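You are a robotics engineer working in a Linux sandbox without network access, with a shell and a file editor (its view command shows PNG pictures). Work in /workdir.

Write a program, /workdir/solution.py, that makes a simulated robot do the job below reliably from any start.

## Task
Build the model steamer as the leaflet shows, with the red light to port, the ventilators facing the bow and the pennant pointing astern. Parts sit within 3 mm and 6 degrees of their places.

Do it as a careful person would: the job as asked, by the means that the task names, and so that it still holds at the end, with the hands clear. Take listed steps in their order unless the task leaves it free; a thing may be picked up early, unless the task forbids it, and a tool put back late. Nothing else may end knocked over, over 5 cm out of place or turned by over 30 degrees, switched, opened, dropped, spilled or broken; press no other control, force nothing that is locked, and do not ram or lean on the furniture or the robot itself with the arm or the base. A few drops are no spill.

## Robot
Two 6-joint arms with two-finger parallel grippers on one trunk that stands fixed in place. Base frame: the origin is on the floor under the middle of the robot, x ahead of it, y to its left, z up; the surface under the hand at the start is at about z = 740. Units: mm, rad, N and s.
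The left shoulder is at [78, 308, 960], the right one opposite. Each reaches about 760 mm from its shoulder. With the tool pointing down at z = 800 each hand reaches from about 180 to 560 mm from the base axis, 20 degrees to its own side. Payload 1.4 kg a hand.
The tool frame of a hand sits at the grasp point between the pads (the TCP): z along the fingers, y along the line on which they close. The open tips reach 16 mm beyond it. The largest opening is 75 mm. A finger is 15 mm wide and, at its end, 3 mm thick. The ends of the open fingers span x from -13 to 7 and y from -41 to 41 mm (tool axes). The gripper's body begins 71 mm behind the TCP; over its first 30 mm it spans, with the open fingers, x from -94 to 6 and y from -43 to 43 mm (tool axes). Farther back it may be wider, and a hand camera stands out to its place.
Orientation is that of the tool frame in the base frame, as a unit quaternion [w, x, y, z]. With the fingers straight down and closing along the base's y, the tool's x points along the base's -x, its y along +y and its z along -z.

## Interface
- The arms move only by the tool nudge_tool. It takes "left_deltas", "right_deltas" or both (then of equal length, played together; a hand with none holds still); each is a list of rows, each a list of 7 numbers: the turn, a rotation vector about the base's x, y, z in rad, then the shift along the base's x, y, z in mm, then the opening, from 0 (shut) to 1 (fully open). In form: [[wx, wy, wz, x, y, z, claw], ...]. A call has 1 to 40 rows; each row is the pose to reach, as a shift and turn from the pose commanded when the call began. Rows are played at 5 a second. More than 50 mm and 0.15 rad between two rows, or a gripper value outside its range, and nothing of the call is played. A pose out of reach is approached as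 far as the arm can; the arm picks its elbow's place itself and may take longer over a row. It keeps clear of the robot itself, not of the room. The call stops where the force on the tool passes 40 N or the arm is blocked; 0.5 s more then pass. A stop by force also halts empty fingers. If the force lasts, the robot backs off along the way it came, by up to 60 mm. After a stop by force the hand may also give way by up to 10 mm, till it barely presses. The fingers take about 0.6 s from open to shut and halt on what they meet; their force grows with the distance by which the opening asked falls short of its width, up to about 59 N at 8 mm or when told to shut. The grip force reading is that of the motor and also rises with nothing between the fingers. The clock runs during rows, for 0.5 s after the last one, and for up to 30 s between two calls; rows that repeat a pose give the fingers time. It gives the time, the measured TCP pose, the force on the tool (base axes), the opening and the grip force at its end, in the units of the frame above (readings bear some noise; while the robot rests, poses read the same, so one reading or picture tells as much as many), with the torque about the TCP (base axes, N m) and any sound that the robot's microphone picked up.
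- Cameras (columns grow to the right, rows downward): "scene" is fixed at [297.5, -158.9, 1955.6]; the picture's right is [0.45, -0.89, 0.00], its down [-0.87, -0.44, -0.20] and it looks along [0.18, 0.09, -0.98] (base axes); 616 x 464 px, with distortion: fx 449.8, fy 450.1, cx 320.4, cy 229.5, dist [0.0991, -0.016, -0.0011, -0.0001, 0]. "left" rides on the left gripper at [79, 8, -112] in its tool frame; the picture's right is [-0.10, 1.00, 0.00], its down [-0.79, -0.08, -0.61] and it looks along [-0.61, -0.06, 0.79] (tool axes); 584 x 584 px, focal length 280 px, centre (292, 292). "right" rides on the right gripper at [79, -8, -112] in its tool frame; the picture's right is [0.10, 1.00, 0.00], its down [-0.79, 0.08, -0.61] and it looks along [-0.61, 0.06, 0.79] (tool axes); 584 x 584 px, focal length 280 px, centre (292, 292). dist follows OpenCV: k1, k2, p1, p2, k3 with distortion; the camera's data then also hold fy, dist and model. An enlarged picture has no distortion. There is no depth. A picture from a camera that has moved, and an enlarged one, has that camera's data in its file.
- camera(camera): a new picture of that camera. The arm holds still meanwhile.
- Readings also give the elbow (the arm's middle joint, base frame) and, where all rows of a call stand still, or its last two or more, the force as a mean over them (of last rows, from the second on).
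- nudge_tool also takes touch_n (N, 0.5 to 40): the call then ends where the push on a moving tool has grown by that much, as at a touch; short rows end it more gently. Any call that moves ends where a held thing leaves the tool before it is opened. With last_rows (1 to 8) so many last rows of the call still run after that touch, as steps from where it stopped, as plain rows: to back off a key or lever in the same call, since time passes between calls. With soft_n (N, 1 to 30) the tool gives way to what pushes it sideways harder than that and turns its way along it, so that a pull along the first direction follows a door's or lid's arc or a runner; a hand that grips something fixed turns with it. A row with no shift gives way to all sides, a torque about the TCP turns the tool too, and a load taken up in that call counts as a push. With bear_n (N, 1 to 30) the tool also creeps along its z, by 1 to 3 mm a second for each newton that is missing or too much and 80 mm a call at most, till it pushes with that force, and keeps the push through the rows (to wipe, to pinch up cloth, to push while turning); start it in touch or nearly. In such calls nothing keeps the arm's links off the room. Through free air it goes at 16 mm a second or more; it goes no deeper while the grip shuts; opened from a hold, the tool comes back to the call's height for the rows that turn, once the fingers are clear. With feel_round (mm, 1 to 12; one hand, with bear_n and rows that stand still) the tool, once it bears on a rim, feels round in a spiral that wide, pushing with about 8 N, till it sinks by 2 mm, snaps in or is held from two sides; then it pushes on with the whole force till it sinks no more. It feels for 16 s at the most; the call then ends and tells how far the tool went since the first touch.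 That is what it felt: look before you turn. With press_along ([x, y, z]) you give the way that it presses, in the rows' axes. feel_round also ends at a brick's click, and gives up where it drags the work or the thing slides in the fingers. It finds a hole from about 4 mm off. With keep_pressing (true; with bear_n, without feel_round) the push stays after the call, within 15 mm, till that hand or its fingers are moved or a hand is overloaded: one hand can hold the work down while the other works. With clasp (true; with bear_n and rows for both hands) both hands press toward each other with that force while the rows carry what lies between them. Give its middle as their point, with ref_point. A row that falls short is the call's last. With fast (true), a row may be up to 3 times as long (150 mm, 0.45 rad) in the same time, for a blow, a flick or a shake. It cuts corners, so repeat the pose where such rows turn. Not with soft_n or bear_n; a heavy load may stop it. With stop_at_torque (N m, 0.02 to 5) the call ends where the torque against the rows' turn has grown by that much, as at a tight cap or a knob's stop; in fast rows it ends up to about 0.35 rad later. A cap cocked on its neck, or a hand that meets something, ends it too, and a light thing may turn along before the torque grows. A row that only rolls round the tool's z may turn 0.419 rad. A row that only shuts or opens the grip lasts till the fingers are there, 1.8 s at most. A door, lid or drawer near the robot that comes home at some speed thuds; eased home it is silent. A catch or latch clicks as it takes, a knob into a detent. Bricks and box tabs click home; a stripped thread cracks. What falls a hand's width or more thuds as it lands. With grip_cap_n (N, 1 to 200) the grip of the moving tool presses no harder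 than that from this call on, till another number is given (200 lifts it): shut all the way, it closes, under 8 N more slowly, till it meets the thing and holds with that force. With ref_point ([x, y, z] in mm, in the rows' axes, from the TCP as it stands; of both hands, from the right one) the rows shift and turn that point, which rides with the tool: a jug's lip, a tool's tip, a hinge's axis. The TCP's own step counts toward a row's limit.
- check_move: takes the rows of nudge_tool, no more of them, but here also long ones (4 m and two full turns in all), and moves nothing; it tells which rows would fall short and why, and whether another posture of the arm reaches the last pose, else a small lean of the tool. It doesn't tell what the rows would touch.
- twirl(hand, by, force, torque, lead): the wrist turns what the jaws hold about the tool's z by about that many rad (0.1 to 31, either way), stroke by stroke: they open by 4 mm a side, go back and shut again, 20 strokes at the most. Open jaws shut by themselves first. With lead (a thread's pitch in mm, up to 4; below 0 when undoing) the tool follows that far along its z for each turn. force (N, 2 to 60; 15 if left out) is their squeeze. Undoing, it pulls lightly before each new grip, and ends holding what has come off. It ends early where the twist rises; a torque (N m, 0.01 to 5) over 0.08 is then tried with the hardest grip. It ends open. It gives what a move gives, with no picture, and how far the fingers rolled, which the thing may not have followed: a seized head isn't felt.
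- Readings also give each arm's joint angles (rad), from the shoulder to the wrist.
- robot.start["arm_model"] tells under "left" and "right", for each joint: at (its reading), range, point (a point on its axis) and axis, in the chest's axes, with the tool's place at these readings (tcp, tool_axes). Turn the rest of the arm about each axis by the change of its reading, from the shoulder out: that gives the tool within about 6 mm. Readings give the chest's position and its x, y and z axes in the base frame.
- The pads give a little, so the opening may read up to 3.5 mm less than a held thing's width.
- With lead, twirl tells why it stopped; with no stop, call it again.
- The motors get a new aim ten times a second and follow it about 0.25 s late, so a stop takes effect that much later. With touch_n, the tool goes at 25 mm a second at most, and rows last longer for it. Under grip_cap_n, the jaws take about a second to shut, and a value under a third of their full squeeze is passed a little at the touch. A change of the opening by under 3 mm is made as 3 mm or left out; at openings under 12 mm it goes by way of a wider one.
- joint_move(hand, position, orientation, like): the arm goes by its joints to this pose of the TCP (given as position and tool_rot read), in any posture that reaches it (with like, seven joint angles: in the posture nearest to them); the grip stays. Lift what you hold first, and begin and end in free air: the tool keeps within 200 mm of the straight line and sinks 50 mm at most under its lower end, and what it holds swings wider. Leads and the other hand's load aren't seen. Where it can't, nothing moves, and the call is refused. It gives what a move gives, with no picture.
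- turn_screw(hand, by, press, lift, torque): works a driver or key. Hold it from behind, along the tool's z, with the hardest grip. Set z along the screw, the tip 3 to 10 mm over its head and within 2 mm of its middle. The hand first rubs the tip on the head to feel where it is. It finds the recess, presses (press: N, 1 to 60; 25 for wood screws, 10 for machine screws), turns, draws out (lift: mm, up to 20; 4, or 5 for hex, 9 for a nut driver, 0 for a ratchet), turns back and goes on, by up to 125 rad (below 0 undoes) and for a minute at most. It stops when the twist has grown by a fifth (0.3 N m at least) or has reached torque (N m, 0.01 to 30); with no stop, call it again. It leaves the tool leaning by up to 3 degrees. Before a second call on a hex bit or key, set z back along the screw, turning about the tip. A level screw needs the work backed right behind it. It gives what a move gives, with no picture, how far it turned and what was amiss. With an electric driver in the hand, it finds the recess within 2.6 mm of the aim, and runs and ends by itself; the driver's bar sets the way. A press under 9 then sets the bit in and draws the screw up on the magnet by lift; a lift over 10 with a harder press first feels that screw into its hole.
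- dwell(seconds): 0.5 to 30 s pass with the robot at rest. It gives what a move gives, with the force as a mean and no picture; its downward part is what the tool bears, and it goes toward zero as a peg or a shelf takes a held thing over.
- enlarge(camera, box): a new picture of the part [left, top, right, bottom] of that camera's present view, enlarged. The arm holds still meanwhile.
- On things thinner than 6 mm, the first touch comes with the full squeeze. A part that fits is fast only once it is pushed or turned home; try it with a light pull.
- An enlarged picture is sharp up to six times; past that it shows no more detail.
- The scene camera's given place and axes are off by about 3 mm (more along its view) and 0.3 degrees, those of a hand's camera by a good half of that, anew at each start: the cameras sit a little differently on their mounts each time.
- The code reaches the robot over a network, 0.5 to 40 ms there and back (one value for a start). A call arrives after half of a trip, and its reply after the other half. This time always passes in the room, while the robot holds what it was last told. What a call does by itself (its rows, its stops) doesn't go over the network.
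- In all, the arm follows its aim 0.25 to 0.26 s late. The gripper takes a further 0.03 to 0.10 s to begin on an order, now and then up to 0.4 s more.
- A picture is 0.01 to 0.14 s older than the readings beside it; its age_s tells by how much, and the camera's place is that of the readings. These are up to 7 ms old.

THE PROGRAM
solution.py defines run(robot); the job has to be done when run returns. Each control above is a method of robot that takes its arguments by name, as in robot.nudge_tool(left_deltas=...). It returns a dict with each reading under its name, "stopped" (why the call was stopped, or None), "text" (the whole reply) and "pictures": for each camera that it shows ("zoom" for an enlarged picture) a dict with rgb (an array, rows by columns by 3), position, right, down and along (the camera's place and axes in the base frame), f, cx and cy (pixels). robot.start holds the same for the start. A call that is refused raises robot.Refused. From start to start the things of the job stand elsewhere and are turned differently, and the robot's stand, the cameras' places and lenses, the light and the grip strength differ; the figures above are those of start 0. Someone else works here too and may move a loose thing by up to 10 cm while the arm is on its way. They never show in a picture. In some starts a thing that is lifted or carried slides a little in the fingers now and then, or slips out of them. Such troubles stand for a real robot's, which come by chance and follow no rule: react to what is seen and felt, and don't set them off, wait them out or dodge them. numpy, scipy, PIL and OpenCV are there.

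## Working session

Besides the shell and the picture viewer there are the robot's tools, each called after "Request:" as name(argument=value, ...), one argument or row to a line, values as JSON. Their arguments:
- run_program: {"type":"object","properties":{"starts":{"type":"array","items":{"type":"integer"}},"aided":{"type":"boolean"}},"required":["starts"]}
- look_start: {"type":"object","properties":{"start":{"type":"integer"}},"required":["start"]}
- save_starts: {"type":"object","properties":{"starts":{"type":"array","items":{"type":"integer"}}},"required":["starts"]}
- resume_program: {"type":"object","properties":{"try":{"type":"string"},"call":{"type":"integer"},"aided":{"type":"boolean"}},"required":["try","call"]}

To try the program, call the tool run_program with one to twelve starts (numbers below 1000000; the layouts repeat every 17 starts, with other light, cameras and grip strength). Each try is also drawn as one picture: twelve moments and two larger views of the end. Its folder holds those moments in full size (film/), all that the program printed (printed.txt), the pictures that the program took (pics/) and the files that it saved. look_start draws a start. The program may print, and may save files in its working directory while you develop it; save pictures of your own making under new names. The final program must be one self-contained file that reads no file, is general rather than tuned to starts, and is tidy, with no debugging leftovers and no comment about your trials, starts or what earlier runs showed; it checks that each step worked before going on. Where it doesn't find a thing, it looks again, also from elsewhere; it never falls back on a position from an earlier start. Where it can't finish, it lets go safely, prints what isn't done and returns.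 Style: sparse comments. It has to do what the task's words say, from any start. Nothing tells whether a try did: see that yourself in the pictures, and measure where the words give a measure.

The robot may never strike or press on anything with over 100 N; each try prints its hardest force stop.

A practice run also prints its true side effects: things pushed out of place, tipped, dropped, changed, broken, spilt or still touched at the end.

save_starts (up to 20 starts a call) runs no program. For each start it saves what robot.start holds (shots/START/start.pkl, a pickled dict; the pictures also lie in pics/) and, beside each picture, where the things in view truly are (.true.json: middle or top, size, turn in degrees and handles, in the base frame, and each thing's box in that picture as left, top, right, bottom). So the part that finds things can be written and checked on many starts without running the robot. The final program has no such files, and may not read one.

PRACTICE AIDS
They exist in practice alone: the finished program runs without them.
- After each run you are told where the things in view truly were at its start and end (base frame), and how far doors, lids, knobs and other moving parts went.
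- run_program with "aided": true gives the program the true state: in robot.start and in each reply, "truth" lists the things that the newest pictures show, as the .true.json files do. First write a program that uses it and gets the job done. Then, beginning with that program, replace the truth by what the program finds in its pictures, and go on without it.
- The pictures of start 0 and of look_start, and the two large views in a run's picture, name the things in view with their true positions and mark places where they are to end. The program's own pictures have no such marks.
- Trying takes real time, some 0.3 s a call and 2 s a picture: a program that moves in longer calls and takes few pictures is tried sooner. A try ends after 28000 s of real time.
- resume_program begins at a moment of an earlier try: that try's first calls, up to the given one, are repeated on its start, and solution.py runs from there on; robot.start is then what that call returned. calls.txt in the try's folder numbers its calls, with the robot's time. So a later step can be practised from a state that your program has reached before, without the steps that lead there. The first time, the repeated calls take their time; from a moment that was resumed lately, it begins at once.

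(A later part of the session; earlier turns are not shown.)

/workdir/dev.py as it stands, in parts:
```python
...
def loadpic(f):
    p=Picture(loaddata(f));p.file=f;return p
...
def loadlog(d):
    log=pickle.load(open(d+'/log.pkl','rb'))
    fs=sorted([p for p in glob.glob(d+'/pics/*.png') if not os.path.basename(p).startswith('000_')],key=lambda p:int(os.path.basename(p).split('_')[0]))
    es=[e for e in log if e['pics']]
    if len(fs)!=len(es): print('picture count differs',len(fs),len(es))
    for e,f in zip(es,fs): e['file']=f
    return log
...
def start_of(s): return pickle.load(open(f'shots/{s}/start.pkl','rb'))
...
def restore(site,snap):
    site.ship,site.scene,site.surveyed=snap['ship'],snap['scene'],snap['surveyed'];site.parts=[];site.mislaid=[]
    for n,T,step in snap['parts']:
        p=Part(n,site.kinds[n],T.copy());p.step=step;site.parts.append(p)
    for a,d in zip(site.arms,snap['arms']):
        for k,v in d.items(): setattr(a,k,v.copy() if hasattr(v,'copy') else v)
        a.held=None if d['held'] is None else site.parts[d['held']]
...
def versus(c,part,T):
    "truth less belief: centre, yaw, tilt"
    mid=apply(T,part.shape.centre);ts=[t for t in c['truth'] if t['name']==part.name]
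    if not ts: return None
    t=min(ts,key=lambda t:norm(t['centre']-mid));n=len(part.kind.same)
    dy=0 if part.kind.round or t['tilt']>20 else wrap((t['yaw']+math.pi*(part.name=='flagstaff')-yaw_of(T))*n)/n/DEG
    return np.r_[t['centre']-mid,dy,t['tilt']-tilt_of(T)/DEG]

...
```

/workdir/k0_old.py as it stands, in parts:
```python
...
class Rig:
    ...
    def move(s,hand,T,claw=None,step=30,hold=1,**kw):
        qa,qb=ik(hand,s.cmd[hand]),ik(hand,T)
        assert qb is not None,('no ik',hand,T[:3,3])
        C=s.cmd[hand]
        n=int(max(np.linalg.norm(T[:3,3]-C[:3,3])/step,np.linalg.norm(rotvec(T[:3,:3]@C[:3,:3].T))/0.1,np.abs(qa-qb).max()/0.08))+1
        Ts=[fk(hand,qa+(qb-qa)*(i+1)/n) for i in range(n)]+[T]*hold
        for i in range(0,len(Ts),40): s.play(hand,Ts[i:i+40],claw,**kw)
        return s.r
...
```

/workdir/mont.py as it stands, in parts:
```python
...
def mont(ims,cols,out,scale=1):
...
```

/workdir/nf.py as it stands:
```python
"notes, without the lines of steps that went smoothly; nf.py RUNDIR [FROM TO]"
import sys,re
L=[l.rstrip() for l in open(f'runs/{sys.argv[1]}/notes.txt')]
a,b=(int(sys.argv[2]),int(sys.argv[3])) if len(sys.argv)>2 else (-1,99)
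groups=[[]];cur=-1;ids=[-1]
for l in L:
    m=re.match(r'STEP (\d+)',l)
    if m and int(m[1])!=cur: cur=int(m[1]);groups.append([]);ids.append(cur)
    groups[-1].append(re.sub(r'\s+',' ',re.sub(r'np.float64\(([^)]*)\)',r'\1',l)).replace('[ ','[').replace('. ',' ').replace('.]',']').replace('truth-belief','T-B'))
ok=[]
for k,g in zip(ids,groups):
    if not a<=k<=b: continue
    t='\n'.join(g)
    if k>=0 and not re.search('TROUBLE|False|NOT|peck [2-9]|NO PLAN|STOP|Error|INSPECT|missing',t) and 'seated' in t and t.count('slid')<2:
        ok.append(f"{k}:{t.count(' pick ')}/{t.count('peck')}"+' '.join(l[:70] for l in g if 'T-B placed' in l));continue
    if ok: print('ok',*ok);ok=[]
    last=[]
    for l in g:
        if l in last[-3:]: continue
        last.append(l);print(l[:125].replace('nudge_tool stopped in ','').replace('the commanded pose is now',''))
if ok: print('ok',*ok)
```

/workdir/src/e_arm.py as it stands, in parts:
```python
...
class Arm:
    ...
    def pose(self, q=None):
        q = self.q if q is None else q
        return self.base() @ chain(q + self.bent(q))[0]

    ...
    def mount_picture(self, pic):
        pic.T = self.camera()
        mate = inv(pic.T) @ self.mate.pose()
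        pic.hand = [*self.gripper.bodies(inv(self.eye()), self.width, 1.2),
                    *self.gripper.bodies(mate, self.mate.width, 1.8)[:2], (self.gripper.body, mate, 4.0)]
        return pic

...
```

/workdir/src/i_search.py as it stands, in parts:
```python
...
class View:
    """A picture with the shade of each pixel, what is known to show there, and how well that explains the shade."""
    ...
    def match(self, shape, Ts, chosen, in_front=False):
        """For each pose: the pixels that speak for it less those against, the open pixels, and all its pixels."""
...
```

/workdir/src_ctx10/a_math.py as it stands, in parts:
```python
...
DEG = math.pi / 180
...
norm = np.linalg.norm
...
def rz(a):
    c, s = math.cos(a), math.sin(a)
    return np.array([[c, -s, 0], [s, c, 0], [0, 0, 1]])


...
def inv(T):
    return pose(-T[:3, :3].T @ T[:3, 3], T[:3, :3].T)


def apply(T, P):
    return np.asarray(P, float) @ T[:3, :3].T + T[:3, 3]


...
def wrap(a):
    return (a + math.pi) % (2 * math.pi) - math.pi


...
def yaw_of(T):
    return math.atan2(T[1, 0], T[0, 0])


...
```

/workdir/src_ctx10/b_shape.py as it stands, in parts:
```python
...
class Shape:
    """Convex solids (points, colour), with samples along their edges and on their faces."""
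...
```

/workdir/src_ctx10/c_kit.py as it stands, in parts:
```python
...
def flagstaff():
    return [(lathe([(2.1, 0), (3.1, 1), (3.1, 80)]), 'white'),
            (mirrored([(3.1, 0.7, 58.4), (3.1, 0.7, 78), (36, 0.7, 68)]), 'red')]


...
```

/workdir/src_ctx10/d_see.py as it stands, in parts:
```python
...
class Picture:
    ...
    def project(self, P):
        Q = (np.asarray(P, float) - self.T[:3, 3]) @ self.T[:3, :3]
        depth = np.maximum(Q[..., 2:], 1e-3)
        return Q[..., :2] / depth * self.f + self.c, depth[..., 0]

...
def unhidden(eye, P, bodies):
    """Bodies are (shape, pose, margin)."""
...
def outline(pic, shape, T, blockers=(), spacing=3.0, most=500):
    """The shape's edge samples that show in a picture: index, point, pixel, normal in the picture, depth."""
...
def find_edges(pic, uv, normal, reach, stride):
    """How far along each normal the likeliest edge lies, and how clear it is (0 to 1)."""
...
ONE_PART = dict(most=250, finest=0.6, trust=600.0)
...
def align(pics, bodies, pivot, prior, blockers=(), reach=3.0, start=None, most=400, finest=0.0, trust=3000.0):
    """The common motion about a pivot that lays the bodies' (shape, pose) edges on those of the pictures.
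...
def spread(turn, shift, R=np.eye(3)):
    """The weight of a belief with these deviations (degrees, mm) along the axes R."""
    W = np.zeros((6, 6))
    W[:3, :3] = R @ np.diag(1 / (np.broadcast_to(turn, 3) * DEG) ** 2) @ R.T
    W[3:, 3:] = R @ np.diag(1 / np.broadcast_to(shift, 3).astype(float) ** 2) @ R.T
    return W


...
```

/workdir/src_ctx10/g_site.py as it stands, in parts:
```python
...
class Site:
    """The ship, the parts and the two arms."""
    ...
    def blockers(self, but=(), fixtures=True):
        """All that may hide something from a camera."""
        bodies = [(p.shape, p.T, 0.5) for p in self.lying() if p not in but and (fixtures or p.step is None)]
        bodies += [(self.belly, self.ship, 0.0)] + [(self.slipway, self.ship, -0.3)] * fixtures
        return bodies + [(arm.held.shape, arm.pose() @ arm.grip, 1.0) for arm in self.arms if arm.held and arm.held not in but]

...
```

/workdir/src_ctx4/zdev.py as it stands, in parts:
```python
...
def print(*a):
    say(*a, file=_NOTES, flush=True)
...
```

```bash
cd /workdir && export OMP_NUM_THREADS=1 OPENBLAS_NUM_THREADS=1 && cat t56.py && cat > t79.py <<'E'
"calls: t79 RUN A B"
from dev import *
log=pickle.load(open('runs/'+sys.argv[1]+'/log.pkl','rb'));A,B=map(int,sys.argv[2:4]);out=[]
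for e in log:
    if e['call']=='mark':
        if A<=e['at']<=B and e['tag'] in('peck','seated','pick','refit'): out.append(f"<{e['tag']}>")
    elif A<=e['n']<=B:
        k=e['kw'];h=next((h for h in('left','right') if h+'_deltas' in k),None)
        out.append(f"{e['n']}:"+(f"{h[0]}[{len(k[h+'_deltas'])}r {np.round(k[h+'_deltas'][-1][3:6],1).tolist()} w{e['r'][h+'_grip_width']:.0f}]" if h else e['call'][:3]+'-'+k.get('camera',' ')[0]))
print(*out)
E
python3 t79.py 019_start41 713 760;python3 t79.py 019_start37 804 862
```

```text
"t56 RUN SCALE N...: belief drawn on the pictures of the looks that hold these calls (w: wide only, z: zoom only)"
from dev import *
d='runs/'+sys.argv[1];log=loadlog(d);site=Site(NS(start=start_of(int(d.split('start')[1])%17)));ims=[]
es=[e for e in log if e['call']!='mark']
for a in sys.argv[3:]:
    n=int(a.rstrip('wzp'));arm,pics=moment(site,log,n)
    bodies=[(site.slipway,site.ship)]+[(p.shape,arm.pose()@arm.grip if p is arm.held else p.T) for p in site.parts if p is not arm.mate.held]
    for p in pics[:1] if 'w' in a else pics[-1:] if 'z' in a else pics:
        ims.append(draw(p,[] if 'p' in a else bodies,[(site.belly,site.ship,0)],label=a))
mont(ims,3 if len(ims)!=4 else 2,'v/m.png',float(sys.argv[2]))
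713:enl-r 714:l[5r [1.1, 1.4, 0.8] w5] 715:cam-l 716:enl-l 717:enl-r 718:l[5r [-0.3, -1.0, -13.2] w5] 719:cam-l 720:enl-l 721:enl-r 722:l[4r [1.7, -0.1, -1.5] w5] 723:l[20r [-1.9, 1.2, -15.2] w5] <peck> 724:l[22r [-0.5, -0.8, -16.0] w5] 725:cam-l 726:enl-l 727:enl-r 728:l[1r [0.0, 0.0, 0.0] w13] 729:l[13r [-39.4, -1.0, 21.4] w13] 730:cam-l 731:enl-l 732:enl-r <seated> 733:l[10r [4.9, 23.2, 1.0] w13] 734:cam-l 735:enl-l <refit> 736:enl-l 737:enl-r <seated> 738:l[9r [16.6, -6.8, -9.9] w13] 739:l[4r [-0.3, -1.4, -0.2] w13] 740:l[9r [18.3, -9.8, -11.6] w13] 741:l[4r [0.6, 0.3, 1.0] w13] 742:l[1r [0.0, 0.0, 0.0] w5] <pick> 743:l[13r [-0.2, 0.3, 46.8] w5] 744:cam-l 745:enl-l 746:l[9r [-0.9, -5.8, -4.5] w5] 747:cam-l 748:enl-l 749:enl-r 750:l[5r [0.0, 1.1, -12.9] w5] 751:cam-l 752:enl-l 753:enl-r 754:l[4r [1.6, -1.4, -1.0] w5] 755:l[19r [-2.2, 1.0, -14.3] w5] <peck> 756:l[24r [0.4, -0.1, -16.1] w5] 757:cam-l 758:enl-l 759:enl-r 760:l[1r [0.0, 0.0, 0.0] w13]
804:enl-l 805:l[25r [227.4, 423.3, 58.0] w5] 806:cam-l 807:enl-l 808:cam-r 809:enl-r 810:l[5r [1.4, 1.0, -12.9] w5] 811:cam-l 812:enl-l 813:enl-r 814:l[4r [1.1, -0.6, -1.3] w5] 815:l[4r [0.0, -0.8, -0.6] w5] 816:l[19r [-1.7, 1.1, -13.8] w5] <peck> 817:cam-l 818:enl-l 819:enl-r 820:l[1r [0.0, 0.0, 0.0] w15] 821:l[13r [-33.9, -20.3, 16.1] w15] 822:cam-l 823:enl-l 824:enl-r <seated> 825:l[29r [38.1, 59.2, 26.7] w25] 826:cam-l 827:enl-l <refit> 828:enl-l 829:enl-r <seated> 830:l[22r [-42.1, -22.8, -45.9] w14] 831:cam-l 832:enl-l <refit> 833:enl-l 834:enl-r <seated> 835:l[9r [17.7, -5.5, -11.0] w14] 836:l[4r [1.0, 1.1, -0.2] w14] 837:l[9r [18.8, -5.9, -10.9] w14] 838:l[1r [0.0, 0.0, 0.0] w5] <pick> 839:l[13r [-0.5, 0.0, 46.4] w5] 840:cam-l 841:enl-l 842:l[6r [-1.1, -1.8, -3.6] w5] 843:cam-l 844:enl-l 845:enl-r 846:l[5r [0.1, -2.1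, -12.1] w5] 847:cam-l 848:enl-l 849:enl-r 850:l[4r [2.0, -0.5, -0.5] w5] 851:l[4r [-0.7, -0.1, -1.2] w5] 852:l[4r [-0.2, 1.3, -1.3] w5] 853:l[19r [-1.9, 0.7, -13.4] w5] <peck> 854:l[20r [0.1, -1.3, -8.0] w5] 855:cam-l 856:enl-l 857:enl-r 858:l[1r [0.0, 0.0, 0.0] w15] 859:l[13r [-39.0, -1.4, 22.4] w15] 860:cam-l 861:enl-l 862:enl-r <seated>
```

```bash
cd /workdir && export OMP_NUM_THREADS=1 OPENBLAS_NUM_THREADS=1 && cat > t80.py <<'E'
"raw pictures: t80 SIZE COLS RUN:N,N,.. ..."
from dev import *
ims=[]
for a in sys.argv[3:]:
    run,ns=a.split(':');log={e['n']:e for e in loadlog('runs/'+run) if e.get('file')}
    for n in ns.split(','):
        im=cv2.imread(log[int(n)]['file']);im=im if log[int(n)]['kw']['camera']=='scene' else im[::-1,::-1]
        im=cv2.resize((255*(im/255.)**.8).astype('u1'),(int(sys.argv[1]),)*2,interpolation=cv2.INTER_AREA);cv2.putText(im,f'{run[-2:]}:{n}',(5,22),0,.7,(0,255,255),2);ims.append(im)
mont(ims,int(sys.argv[2]),'v/m.png',1.0)
E
python3 t80.py 360 4 019_start41:726,727,731,732 019_start37:818,819,823,824,856,857,861,862
```

```text
(no output)
```

View /workdir/v/m.png

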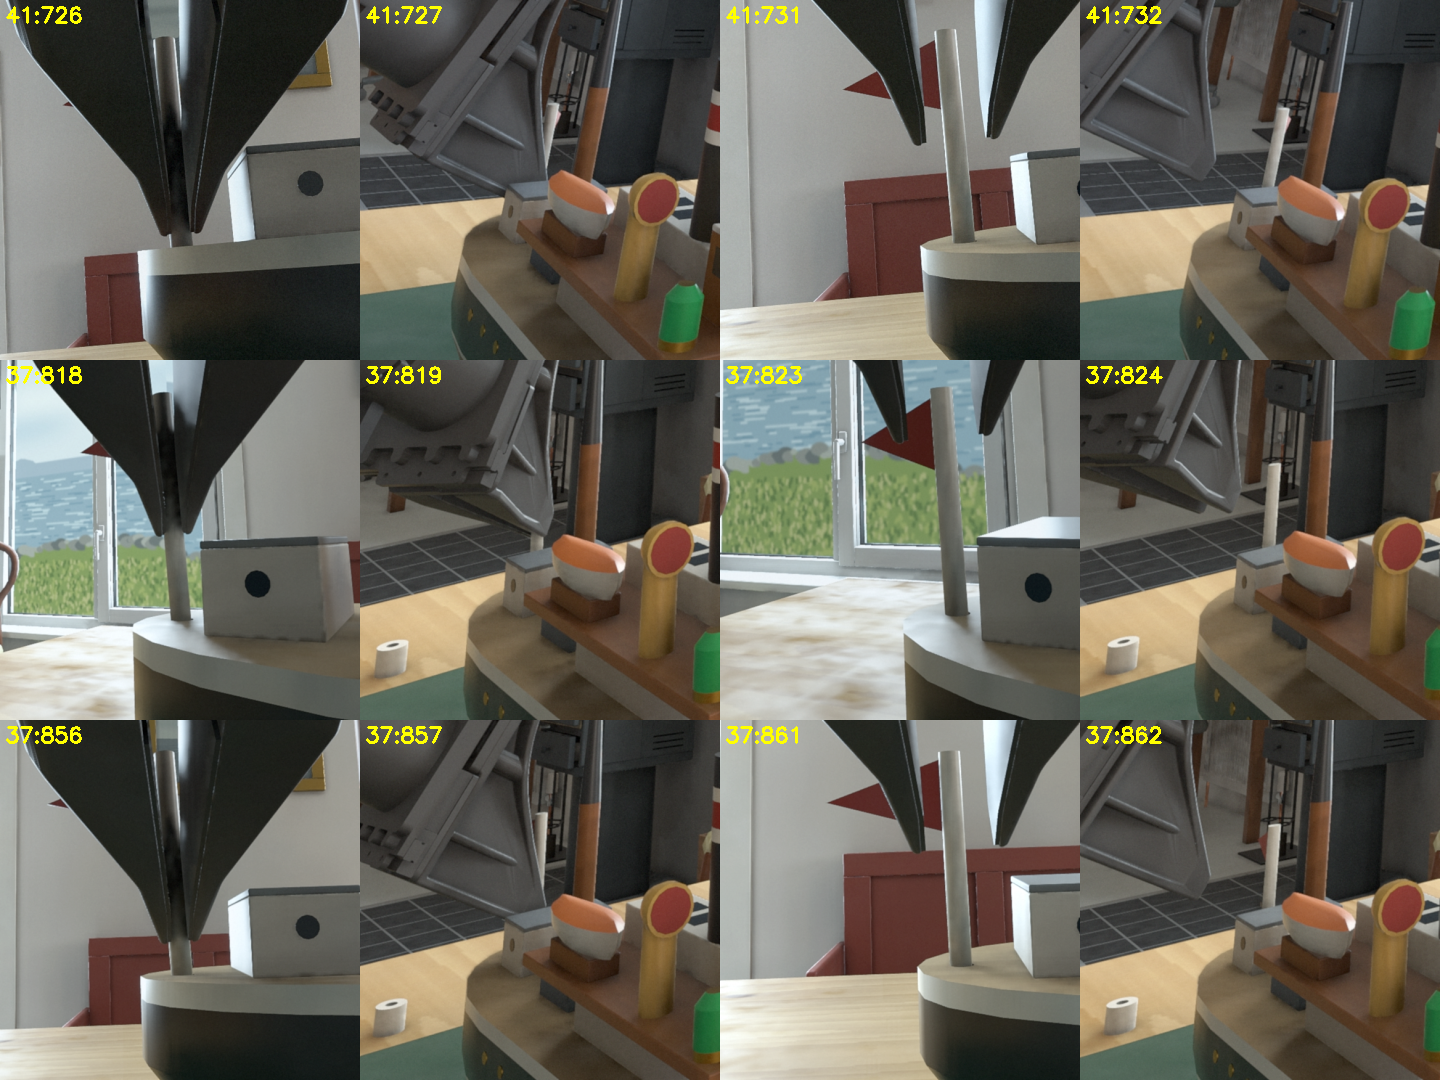

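```bash
cd /workdir && export OMP_NUM_THREADS=1 OPENBLAS_NUM_THREADS=1 && cat > t81.py <<'E'
"pennant yaw in side pictures around each seated mark: t81 RUN"
from dev import *
d='runs/'+sys.argv[1];log=loadlog(d);site=Site(NS(start=start_of(int(d.split('start')[1])%17)));ims=[]
k=site.kinds['flagstaff'];rodS=Shape(flagstaff()[:1],.5);pen=Shape(flagstaff()[1:],.5)
marks=[(i,e) for i,e in enumerate(log) if e['call']=='mark' and e['tag']=='seated' and e['name']=='flagstaff']
for i,m in marks[:int(sys.argv[2])]:
    side=[e for e in log[:i] if e['call']=='enlarge' and e['kw']['camera']=='right'][-2:]
    if side[1]['n']-side[0]['n']>6: side=side[1:]
    for e in side:
        restore(site,e['snap']);pic=site.arms[1].mount_picture(loadpic(e['file']));fix=m['cams'][-1]@inv(pic.T)
        pic.hand=pic.hand[:3]+[(s,inv(m['cams'][-1])@pic.T@T,g) for s,T,g in pic.hand[3:]];pic.T=m['cams'][-1]
        p=next(p for p in site.parts if p.name=='flagstaff');a=site.arms[0]
        T=a.pose()@a.grip if a.held else m['T'];bl=site.blockers([p])
        f=align([pic],[(rodS,T)],T[:3,3],spread(1,1),bl,2,**ONE_PART);T=f.move@T
        T0=T@pose(R=rz(yaw_of(m['T'])-yaw_of(T)));v=View(site,pic);E=[];C=[];A=np.arange(-40,41,2)
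        for y in A:
            Ty=T0@pose(R=rz(y*DEG));_,P,uv,n,dep=outline(pic,pen,Ty,[(rodS,Ty,0.),*bl],2.)
            off,cl=find_edges(pic,uv,n,3,1) if len(P) else (np.zeros(0),)*2;E.append((cl*np.exp(-.5*(off/1.2)**2)-.3).sum())
            ch=np.flatnonzero(unhidden(pic.T[:3,3],apply(Ty,pen.skin),[(rodS,Ty,0.),*bl]));C.append(v.match(pen,Ty[None],ch,True)[0][0]*pen.patch)
        print(e['n'],'held' if a.held else 'free',f'belief {wrap(yaw_of(T)-yaw_of(m["T"]))/DEG if a.held else m["off"][2]/DEG:.0f} edge {A[np.argmax(E)]} ({max(E):.0f}) colour {A[np.argmax(C)]} ({max(C):.0f})')
        Ty=T0@pose(R=rz(A[np.argmax(E)]*DEG));uv=pic.project(apply(Ty,(10,0,66)))[0];h=int(22*pic.f/norm(Ty[:3,3]-pic.T[:3,3]))
        im=cv2.resize(cv2.getRectSubPix(cv2.imread(e['file']),(2*h,2*h),tuple(uv)),(200,200))[::-1,::-1].copy();cv2.putText(im,f"{e['n']} {A[np.argmax(E)]} {A[np.argmax(C)]}",(5,20),0,.6,(0,255,255),2);ims.append(im)
mont(ims,7,sys.argv[3],1.0)
E
python3 t81.py 019_start37 12 v/m1.png > o1.txt & python3 t81.py 019_start41 3 v/m2.png > o2.txt; wait; cat o1.txt o2.txt; python3 -c "
import cv2,numpy as np
a,b=cv2.imread('v/m1.png'),cv2.imread('v/m2.png');w=max(a.shape[1],b.shape[1])
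cv2.imwrite('v/m.png',np.vstack([np.pad(x,((0,0),(0,w-x.shape[1]),(0,0))) for x in (a,b)]))"
```

```text
819 held belief 0 edge -32 (3) colour -22 (0)
824 free belief -4 edge 24 (9) colour -24 (0)
824 free belief -16 edge 24 (9) colour -24 (0)
829 free belief -16 edge -32 (6) colour -24 (0)
829 free belief -16 edge -32 (6) colour -24 (0)
834 free belief -16 edge 24 (5) colour -24 (0)
857 held belief -0 edge -34 (5) colour -22 (0)
862 free belief -8 edge -8 (9) colour -8 (85)
862 free belief -8 edge -8 (9) colour -8 (85)
867 free belief -8 edge -8 (10) colour -8 (83)
900 held belief 1 edge 12 (3) colour 4 (44)
905 free belief 10 edge 8 (12) colour 8 (764)
905 free belief 8 edge 8 (11) colour 8 (764)
910 free belief 8 edge 8 (11) colour 8 (765)
935 held belief 1 edge 8 (4) colour 8 (107)
940 free belief 13 edge 30 (13) colour 14 (155)
940 free belief 4 edge 30 (13) colour 14 (164)
945 free belief 4 edge 30 (14) colour 14 (162)
976 held belief 0 edge 10 (5) colour -38 (0)
981 free belief 2 edge 28 (10) colour 14 (396)
1099 free belief 5 edge 6 (14) colour 6 (886)
1101 free belief 5 edge 6 (14) colour 8 (841)
1130 free belief 3 edge 8 (15) colour 6 (760)
727 held belief 0 edge -12 (6) colour -22 (0)
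732 free belief -27 edge -28 (5) colour -22 (0)
732 free belief -27 edge -28 (5) colour -22 (0)
737 free belief -27 edge -28 (6) colour -22 (0)
759 held belief 0 edge -28 (4) colour -22 (0)
764 free belief 1 edge 2 (18) colour 2 (521)
```

View /workdir/v/m.png

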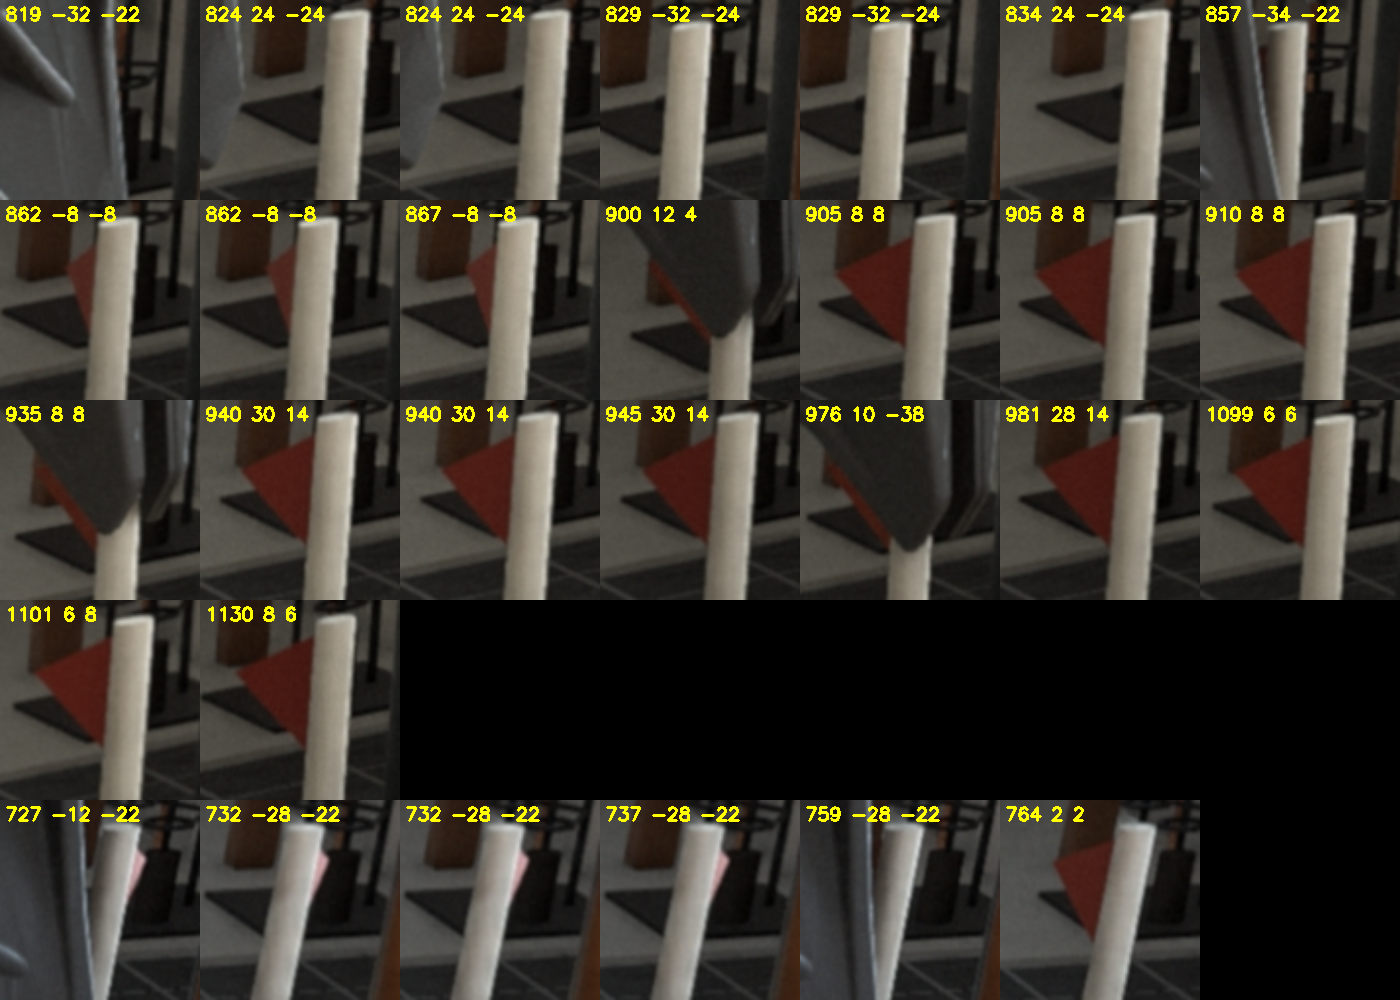

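```bash
cd /workdir && export OMP_NUM_THREADS=1 OPENBLAS_NUM_THREADS=1 && python3 nf.py 019_start46 | grep -v -e "^ seated \(lifeb\|hatch\|stern\|funnel\|red\|green\|binn\|caps\|mainm\)" -e "^fingers" -e "lost?" -e "in drop" -e " hold " | cut -c1-100 | head -75; python3 t79.py 019_start42 750 783;  python3 t56.py 019_start42 0.62 760z 769z 778z 781z 765w 774w
```

```text
ship [626.69 15.78 750 ] -90.0 0.69
survey: missing []
 T-B survey lifeboat [-2.1 1.5 -3.3] dyaw 0 tilt 0/1 at [119 -128 11]
 T-B survey ventilator [-0.7 0.2 -0.2] dyaw 41 tilt 0/1 at [312 15 22]
ok 0:2/1 1:1/1 2:2/1 3:1/1 4:1/1 5:1/1 6:2/1
STEP 7 n 307 pick ventilator r w18 t48>48 ln0 e67/71 fr20/12 c4
 slid [-4.06 -0.15 -3.89 0.18 -0.16 -0.78]
 T-B hover ventilator [0 -0.2 0.8] dyaw 11 tilt 1/0 at [17 -37 156]
 peck 0 n2 lead 10 land [0.5 0.3] rot [0.2 -0.6 -0.2] h 16 -> [-0.5 -0.2 0.8]
 seated ventilator sup 0.81 n 313 v2 [-0.1 -0.2 11.1 -0.2 -0.2 0.1]
 NOT home
STEP 7 n 341 pick ventilator r w18 t48>48 ln0 e74/72 fr12/12 c4
 seated ventilator sup 0.82 n 322 v2 [0 -0.1 9.5 -0.2 -0.1 0 ]
 T-B hover ventilator [-0.4 0.1 1 ] dyaw 17 tilt 1/1 at [17 -38 156]
 peck 0 n1 lead 10 land [-0.4 -0.3] rot [0.4 -0.9 0.1] h 16 -> [-0.4 -0.4 0.7]
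 seated ventilator sup 0.83 n 322 v2 [-0 -0.1 16.8 -0.1 -0.2 0 ]
 NOT home
STEP 7 n 371 pick ventilator r w18 t48>48 ln0 e74/72 fr12/12 c4
 seated ventilator sup 0.82 n 324 v2 [-0.1 0.1 15.5 -0.1 -0.1 -0 ]
 slid [-1.27 5.18 -1.53 1.39 -0.05 -2.64]
 slid [-4.78 1.52 -3.47 0.14 0.02 -0.22]
 T-B hover ventilator [-0.5 0.3 0.6] dyaw 8 tilt 2/1 at [16 -37 158]
 peck 0 n2 lead 10 land [0.1 0.4] rot [0.4 -0.9 0.2] h 18 -> [-0.1 -0.2 0.7]
 seated ventilator sup 0.89 n 317 v2 [-0 -0 8.4 0.1 -0.1 0.1]
 NOT home
STEP 7 n 410 pick ventilator r w18 t48>48 ln0 e72/70 fr12/12 c4
 seated ventilator sup 0.88 n 322 v2 [0.1 -0.1 7.1 0.1 -0.1 0 ]
 T-B hover ventilator [-0.8 -0.5 0.8] dyaw 14 tilt 2/1 at [17 -38 158]
 peck 0 n1 lead 10 land [-0.2 -0.6] rot [0.6 -1 -0 ] h 18 -> [-0.3 -0.3 1.9]
 seated ventilator sup 0.82 n 283 v2 [-0.1 0 13 -0.1 -0.1 0.1]
 NOT home
STEP 7 n 439 pick ventilator r w18 t48>48 ln0 e74/72 fr12/12 c4
 seated ventilator sup 0.79 n 317 v2 [-0.1 0 13.2 -0.2 0 -0 ]
 slid [-3.72 0.89 -3.65 0.5 -0 -1.3 ]
 T-B hover ventilator [0.1 -0.2 1.6] dyaw 5 tilt 1/1 at [17 -38 159]
 peck 0 n1 lead 10 land [-0.4 -0 ] rot [0.3 -1.1 -0.9] h 18 -> [-0.7 0.1 0.8]
 seated ventilator sup 0.82 n 307 v2 [-0.1 -0.3 4.3 -0.4 -0.1 0.2]
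 NOT home
STEP 7 n 481 pick ventilator r w18 t48>48 ln0 e73/72 fr12/12 c4
 seated ventilator sup 0.85 n 322 v2 [0.1 -0.2 3.1 -0.3 -0.3 0 ]
STEP 8 n 486 pick red light r w13 t54>54 ln0 e114/42 fr11/0 c28
 slid [0.07 0.29 -0.26 -2.7 0.08 4.31]
 T-B hover red light [3.8 -0.5 1.5] dyaw 0 tilt 7/7 at [72 41 146]
 peck 0 n3 lead 8 land [-0.5 -0.1] rot [0.4 -0.2 0 ] h 18 -> [0.4 0.4 7.1]
 T-B hover red light [3.6 -0.8 -0.2] dyaw 0 tilt 7/7 at [71 41 140]
 peck 1 n1 lead 8 land [0.2 0.8] rot [0.5 0.1 0.1] h 13 -> [0.2 0.5 7.1]
 T-B hover red light [3.3 -1.2 -0 ] dyaw 0 tilt 7/7 at [72 41 144]
 peck 2 n2 lead 8 land [0.1 -0.6] rot [0.3 0.1 -0.3] h 17 -> [-0.1 -0.6 8.3]
 T-B hover red light [2.6 -1.4 1.6] dyaw 0 tilt 8/8 at [70 42 148]
 peck 3 n3 lead 8 land [0.9 0.8] rot [1.4 -0.5 -0.4] h 20 -> [0 2.8 2.5]
ok 9:1/1 10:2/1 11:2/1 12:1/1 13:1/1 14:1/1 15:1/1 16:1/1
STEP 17 n 816 pick flagstaff r w6 t1>0 ln0 e125/125 fr20/18 c18 ->[280 -240 0]t0
 peck 0 n2 lead 20 land [0.3 0.4] rot [0.5 -0.8 -0.4] h 28 -> [-1.5 -1 9.9]
STEP 17 n 846 pick flagstaff l w6 t60>60 ln0 e67/101 fr12/3 c13
 changed [-15.07 7.42 29.6 0.95 2.66 -0.74]
STEP 17 n 849 pick flagstaff l w6 t58>60 ln0 e49/101 fr6/3 c19
 peck 0 n1 lead 22 land [0.4 0.1] rot [-0 -0.1 -0.1] h 29 -> [0.4 -0.4 15.6]
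 peck 1 n8 lead 22 land [-0.4 0.2] rot [-6.9 3.4 -4.1] h 31 -> [-0.8 -0.6 17.6]
 peck 2 n3 lead 22 land [-0.7 -0.6] rot [1 -0.2 1.1] h 32 -> [-0.2 -1.3 20.6]
 peck 3 n5 lead 22 land [0.9 0.1] rot [-1.4 -2.1 -0.7] h 29 -> [-0.1 0.3 17.4]
 peck 0 n8 lead 22 land [-0.2 -0.1] rot [0.8 -4.1 0.2] h 29 -> [1.5 -0.2 21.3]
 peck 1 n8 lead 22 land [0.4 -0.3] rot [0.6 -4.1 0.3] h 27 -> [1.8 -0.5 21.3]
 peck 2 n8 lead 22 land [-0.9 0.8] rot [0.9 -3.8 0.2] h 29 -> [-0.3 0.8 20.9]
 peck 3 n3 lead 22 land [1.5 -0.1] rot [-0.9 -2.2 -0.3] h 29 -> [4 -0.7 22 ]
 peck 4 n1 lead 22 land [-1.3 -0.5] rot [-0.8 -1.1 -0.6] h 28 -> [-0.4 -1 21.1]
 peck 5 n2 lead 22 land [0.9 1.4] rot [-0.6 -1.5 0.1] h 31 -> [1.6 1.6 20.9]
 peck 6 n2 lead 22 land [0.9 -1.7] rot [-0.5 -0.5 -0.3] h 31 -> [1.4 -1.5 20.5]
 peck 7 n1 lead 22 land [-2.1 0.5] rot [-0.1 0.3 0.9] h 31 -> [-1.6 0.6 20.5]
 peck 8 n3 lead 22 land [2.8 -0.1] rot [0.8 -1.5 0.2] h 32 -> [3.5 -0.5 20.9]
 slid [-0.33 -1.69 -0.27 -2.26 -0.29 3.47]
 peck 0 n3 lead 22 land [0.6 0 ] rot [-0.4 -0.7 0.4] h 30 -> [1.2 0.6 19.7]
 peck 1 n3 lead 22 land [-0.2 0.1] rot [-0.7 -0.4 0.5] h 28 -> [0.4 -0.7 19.4]
 peck 2 n1 lead 22 land [-1.1 0.3] rot [0.4 1.5 0 ] h 32 -> [-1.7 0.3 18.7]
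 peck 0 n2 lead 22 land [0.1 0.5] rot [-0.2 -1.1 -0 ] h 32 -> [3 0.3 23.9]
 peck 1 n2 lead 22 land [-0.6 -0.5] rot [-0.8 -0.4 0.1] h 28 -> [1.4 -0.8 24 ]
750:r[25r [-0.5, -2.1, -14.3] w5] 751:cam-r 752:enl-r 753:enl-l 754:r[1r [0.0, 0.0, 0.0] w24] 755:r[13r [0.2, 0.8, 45.9] w24] 756:r[23r [27.3, -105.5, 161.0] w75] 757:r[9r [19.5, -53.0, 53.9] w75] 758:l[26r [-84.2, -657.4, -234.6] w20] 759:cam-l 760:enl-l <refit> 761:l[40r [-167.2, 796.5, 222.3] w75] 762:r[15r [-56.5, 177.0, -71.5] w75] 763:cam-r 764:enl-r 765:enl-r 766:r[15r [56.5, -177.0, 71.5] w75] 767:l[40r [178.8, -783.3, -225.7] w15] 768:cam-l 769:enl-l <refit> 770:l[39r [-178.8, 783.3, 225.7] w75] 771:r[15r [-48.2, 183.5, -75.8] w75] 772:cam-r 773:enl-r 774:enl-r 775:r[15r [48.2, -183.6, 75.9] w75] 776:l[40r [168.5, -806.5, -213.8] w24] 777:cam-l 778:enl-l <refit> 779:joi-  780:l[8r [25.7, -7.1, -60.2] w17] 781:cam-l 782:enl-l <refit> 783:l[9r [19.9, 23.4, 43.9] w24]
```

View /workdir/v/m.png

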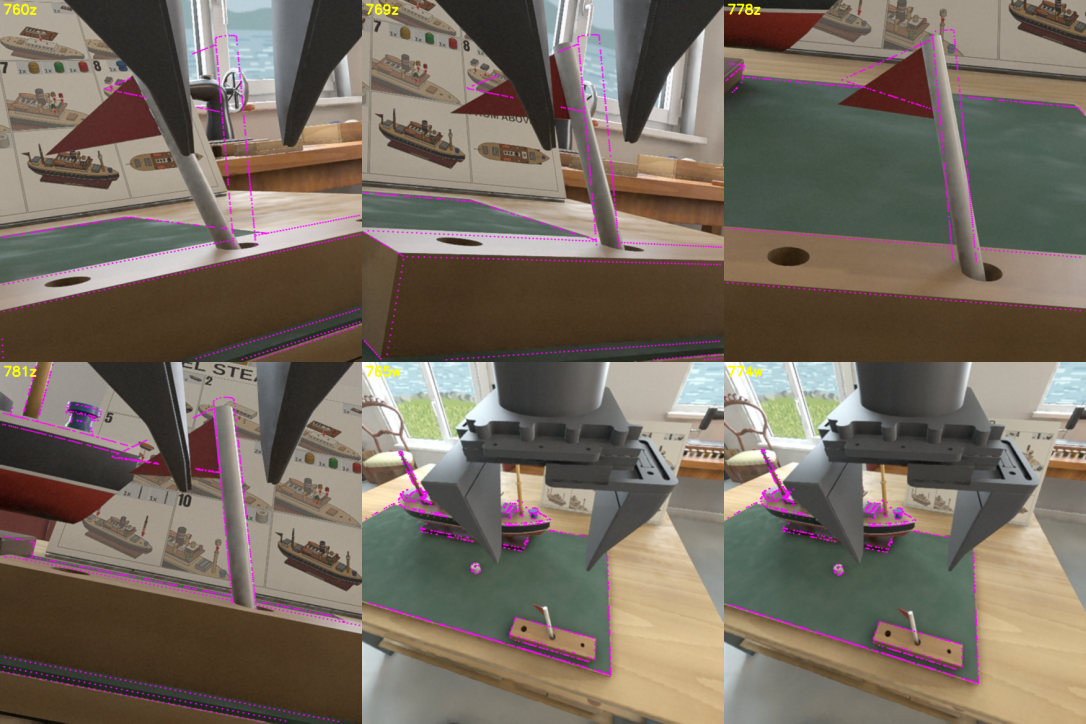

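```bash
cd /workdir && export OMP_NUM_THREADS=1 OPENBLAS_NUM_THREADS=1 && python3 t79.py 019_start46 846 925 | sed 's/\[\([0-9]*r\) \[[^]]*\] /[\1 /g' | cut -c1-1500; grep -n "STEP 17" runs/019_start46/notes.txt | cut -c1-110 | head -24
```

```text
846:r[9r w74] 847:l[26r w20] 848:cam-l 849:enl-l <refit> 850:l[10r w14] 851:cam-l 852:enl-l <refit> 853:l[10r w14] 854:l[4r w14] 855:l[9r w14] 856:l[4r w14] 857:l[1r w5] <pick> 858:l[13r w5] 859:cam-l 860:enl-l 861:l[29r w5] 862:cam-l 863:enl-l 864:cam-r 865:enl-r 866:l[7r w5] 867:cam-l 868:enl-l 869:enl-r 870:l[4r w5] 871:l[19r w5] <peck> 872:l[24r w5] 873:l[19r w5] 874:l[19r w5] 875:cam-l 876:enl-l 877:enl-r 878:l[5r w5] 879:l[15r w5] 880:cam-l 881:enl-l 882:enl-r 883:l[6r w5] 884:l[6r w5] 885:l[5r w5] 886:l[4r w5] 887:l[4r w5] 888:l[4r w5] 889:l[4r w5] 890:l[4r w5] 891:l[20r w5] <peck> 892:l[38r w5] 893:l[19r w5] 894:l[19r w5] 895:cam-l 896:enl-l 897:enl-r 898:l[5r w5] 899:l[7r w5] 900:l[5r w5] 901:l[4r w5] 902:l[4r w5] 903:l[20r w5] <peck> 904:l[5r w5] 905:cam-l 906:enl-l 907:enl-r 908:l[5r w5] 909:l[4r w5] 910:l[4r w5] 911:l[4r w5] 912:l[4r w5] 913:l[19r w5] <peck> 914:l[19r w5] 915:l[19r w5] 916:l[19r w5] 917:cam-l 918:enl-l 919:enl-r 920:l[7r w5] 921:l[9r w5] 922:cam-l 923:enl-l 924:enl-r 925:l[6r w5]
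161:STEP 17 n 816 pick flagstaff r w6 t1>0 ln0 e125/125 fr20/18 c18 ->[ 280. -240.    0.]t0
162:STEP 17 n 825 hold flagstaff r w6 t1>1 ln0 e125/125 fr17/17 c0 ->[ 280. -240.    0.]t0
165:STEP 17 n 846 pick flagstaff l w6 t60>60 ln0 e67/101 fr12/3 c13
167:STEP 17 n 849 pick flagstaff l w6 t58>60 ln0 e49/101 fr6/3 c19
168:STEP 17 n 860 hold flagstaff l w6 t61>61 ln0 e102/102 fr4/4 c8
178:STEP 17 n 925 hold flagstaff l w6 t66>66 ln2 e105/105 fr0/4 c8
188:STEP 17 n 1009 hold flagstaff l w6 t60>60 ln2 e100/100 fr4/4 c8
190:STEP 17 n 1013 hold flagstaff l w6 t59>59 ln2 e99/99 fr4/4 c8
196:STEP 17 n 1051 hold flagstaff l w6 t69>69 ln1 e107/107 fr0/1 c19
208:STEP 17 n 1105 hold flagstaff l w6 t67>0 ln-0 e105/76 fr0/19 c25 ->[ -61. -248.    3.]t61
209:STEP 17 n 1113 pick flagstaff l w6 t46>78 ln0 e101/100 fr20/12 c8
212:STEP 17 n 1116 pick flagstaff l w6 t0>90 ln49 e76/89 fr20/20 c18
```

```bash
cd /workdir && export OMP_NUM_THREADS=1 OPENBLAS_NUM_THREADS=1 && python3 t80.py 330 4 019_start46:868,869,876,877,896,897,918,919; grep -A3 "n 860 hold" runs/019_start46/notes.txt | cut -c1-120; sed -n 208,240p runs/019_start46/notes.txt | cut -c1-110 | grep -v "lost?"
```

```text
STEP 17 n 860 hold flagstaff l w6 t61>61 ln0 e102/102 fr4/4 c8
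  peck 0 n1 lead 22 land [0.4 0.1] rot [-0.  -0.1 -0.1] h 29 -> [ 0.4 -0.4 15.6]
  lost? 0.41 23 0.64
  in drop 0.0 h 15.5 seen [-1.4 -2.  12.6 -1.8 -0.5 20.6]
STEP 17 n 1105 hold flagstaff l w6 t67>0 ln-0 e105/76 fr0/19 c25 ->[ -61. -248.    3.]t61
STEP 17 n 1113 pick flagstaff l w6 t46>78 ln0 e101/100 fr20/12 c8
  orient 0.56 1033 25 True
  changed [ 46.04 -24.41   9.49  -5.88   1.35 -31.56]
STEP 17 n 1116 pick flagstaff l w6 t0>90 ln49 e76/89 fr20/20 c18
  changed [-31.87  57.44  -0.39   8.4   -1.04 -39.64]
NO PLAN flagstaff
look_around: missing []
NO PLAN flagstaff
look_around: missing []
NO PLAN flagstaff
look_around: missing []
NO PLAN flagstaff
look_around: missing []
NO PLAN flagstaff
look_around: missing []
NO PLAN flagstaff
  seated lifeboat sup 0.81 n 233 v2 [0.2 0.  0.5 0.1 0.2 0.2]
  seated lifeboat sup 0.64 n 474 v2 [-0.   0.1  0.8 -0.3  0.   0.3]
  seated hatch cover sup 0.78 n 402 v2 [ 0.2  0.6 -0.1 -0.2 -0.1  0. ]
  seated stern cabin sup 0.74 n 473 v2 [ 0.2  0.5 -0.5  0.1 -0.2  0.1]
  seated mainmast sup 0.84 n 325 v2 [ 0.   0.1  0.1  0.2  0.2 -0.2]
  seated funnel sup 0.86 n 452 v2 [ 0.1  0.3  0.7  0.3 -0.  -0. ]
  seated ventilator sup 0.81 n 273 v2 [ 0.1  0.1  2.9  0.7  0.1 -0. ]
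  seated ventilator sup 0.72 n 320 v2 [ 0.1 -0.2  5.1  0.4  0.2 -0.4]
INSPECT: off ventilator
  seated red light sup 0.96 n 112 v2 [ 0.2  0.1 -1.3  0.   0.1  0.1]
  seated green light sup 0.87 n 336 v2 [-0.7  0.2  0.2  0.4  0.1  0.3]
  seated binnacle sup 0.74 n 210 v2 [-0.1  0.1  1.5 -0.1 -0.2  0.1]
  seated capstan sup 0.85 n 245 v2 [-0.1 -0.2  0.3 -0.2 -0.2 -0.1]
  seated hatch cover sup 0.77 n 418 v2 [-0.1  0.7 -0.  -0.2 -0.   0. ]
STEP 7 n 1176 pick ventilator r w18 t48>48 ln0 e72/70 fr12/12 c4
  seated ventilator sup 0.86 n 316 v2 [ 0.   0.1  5.   0.4 -0.1 -0.1]
```

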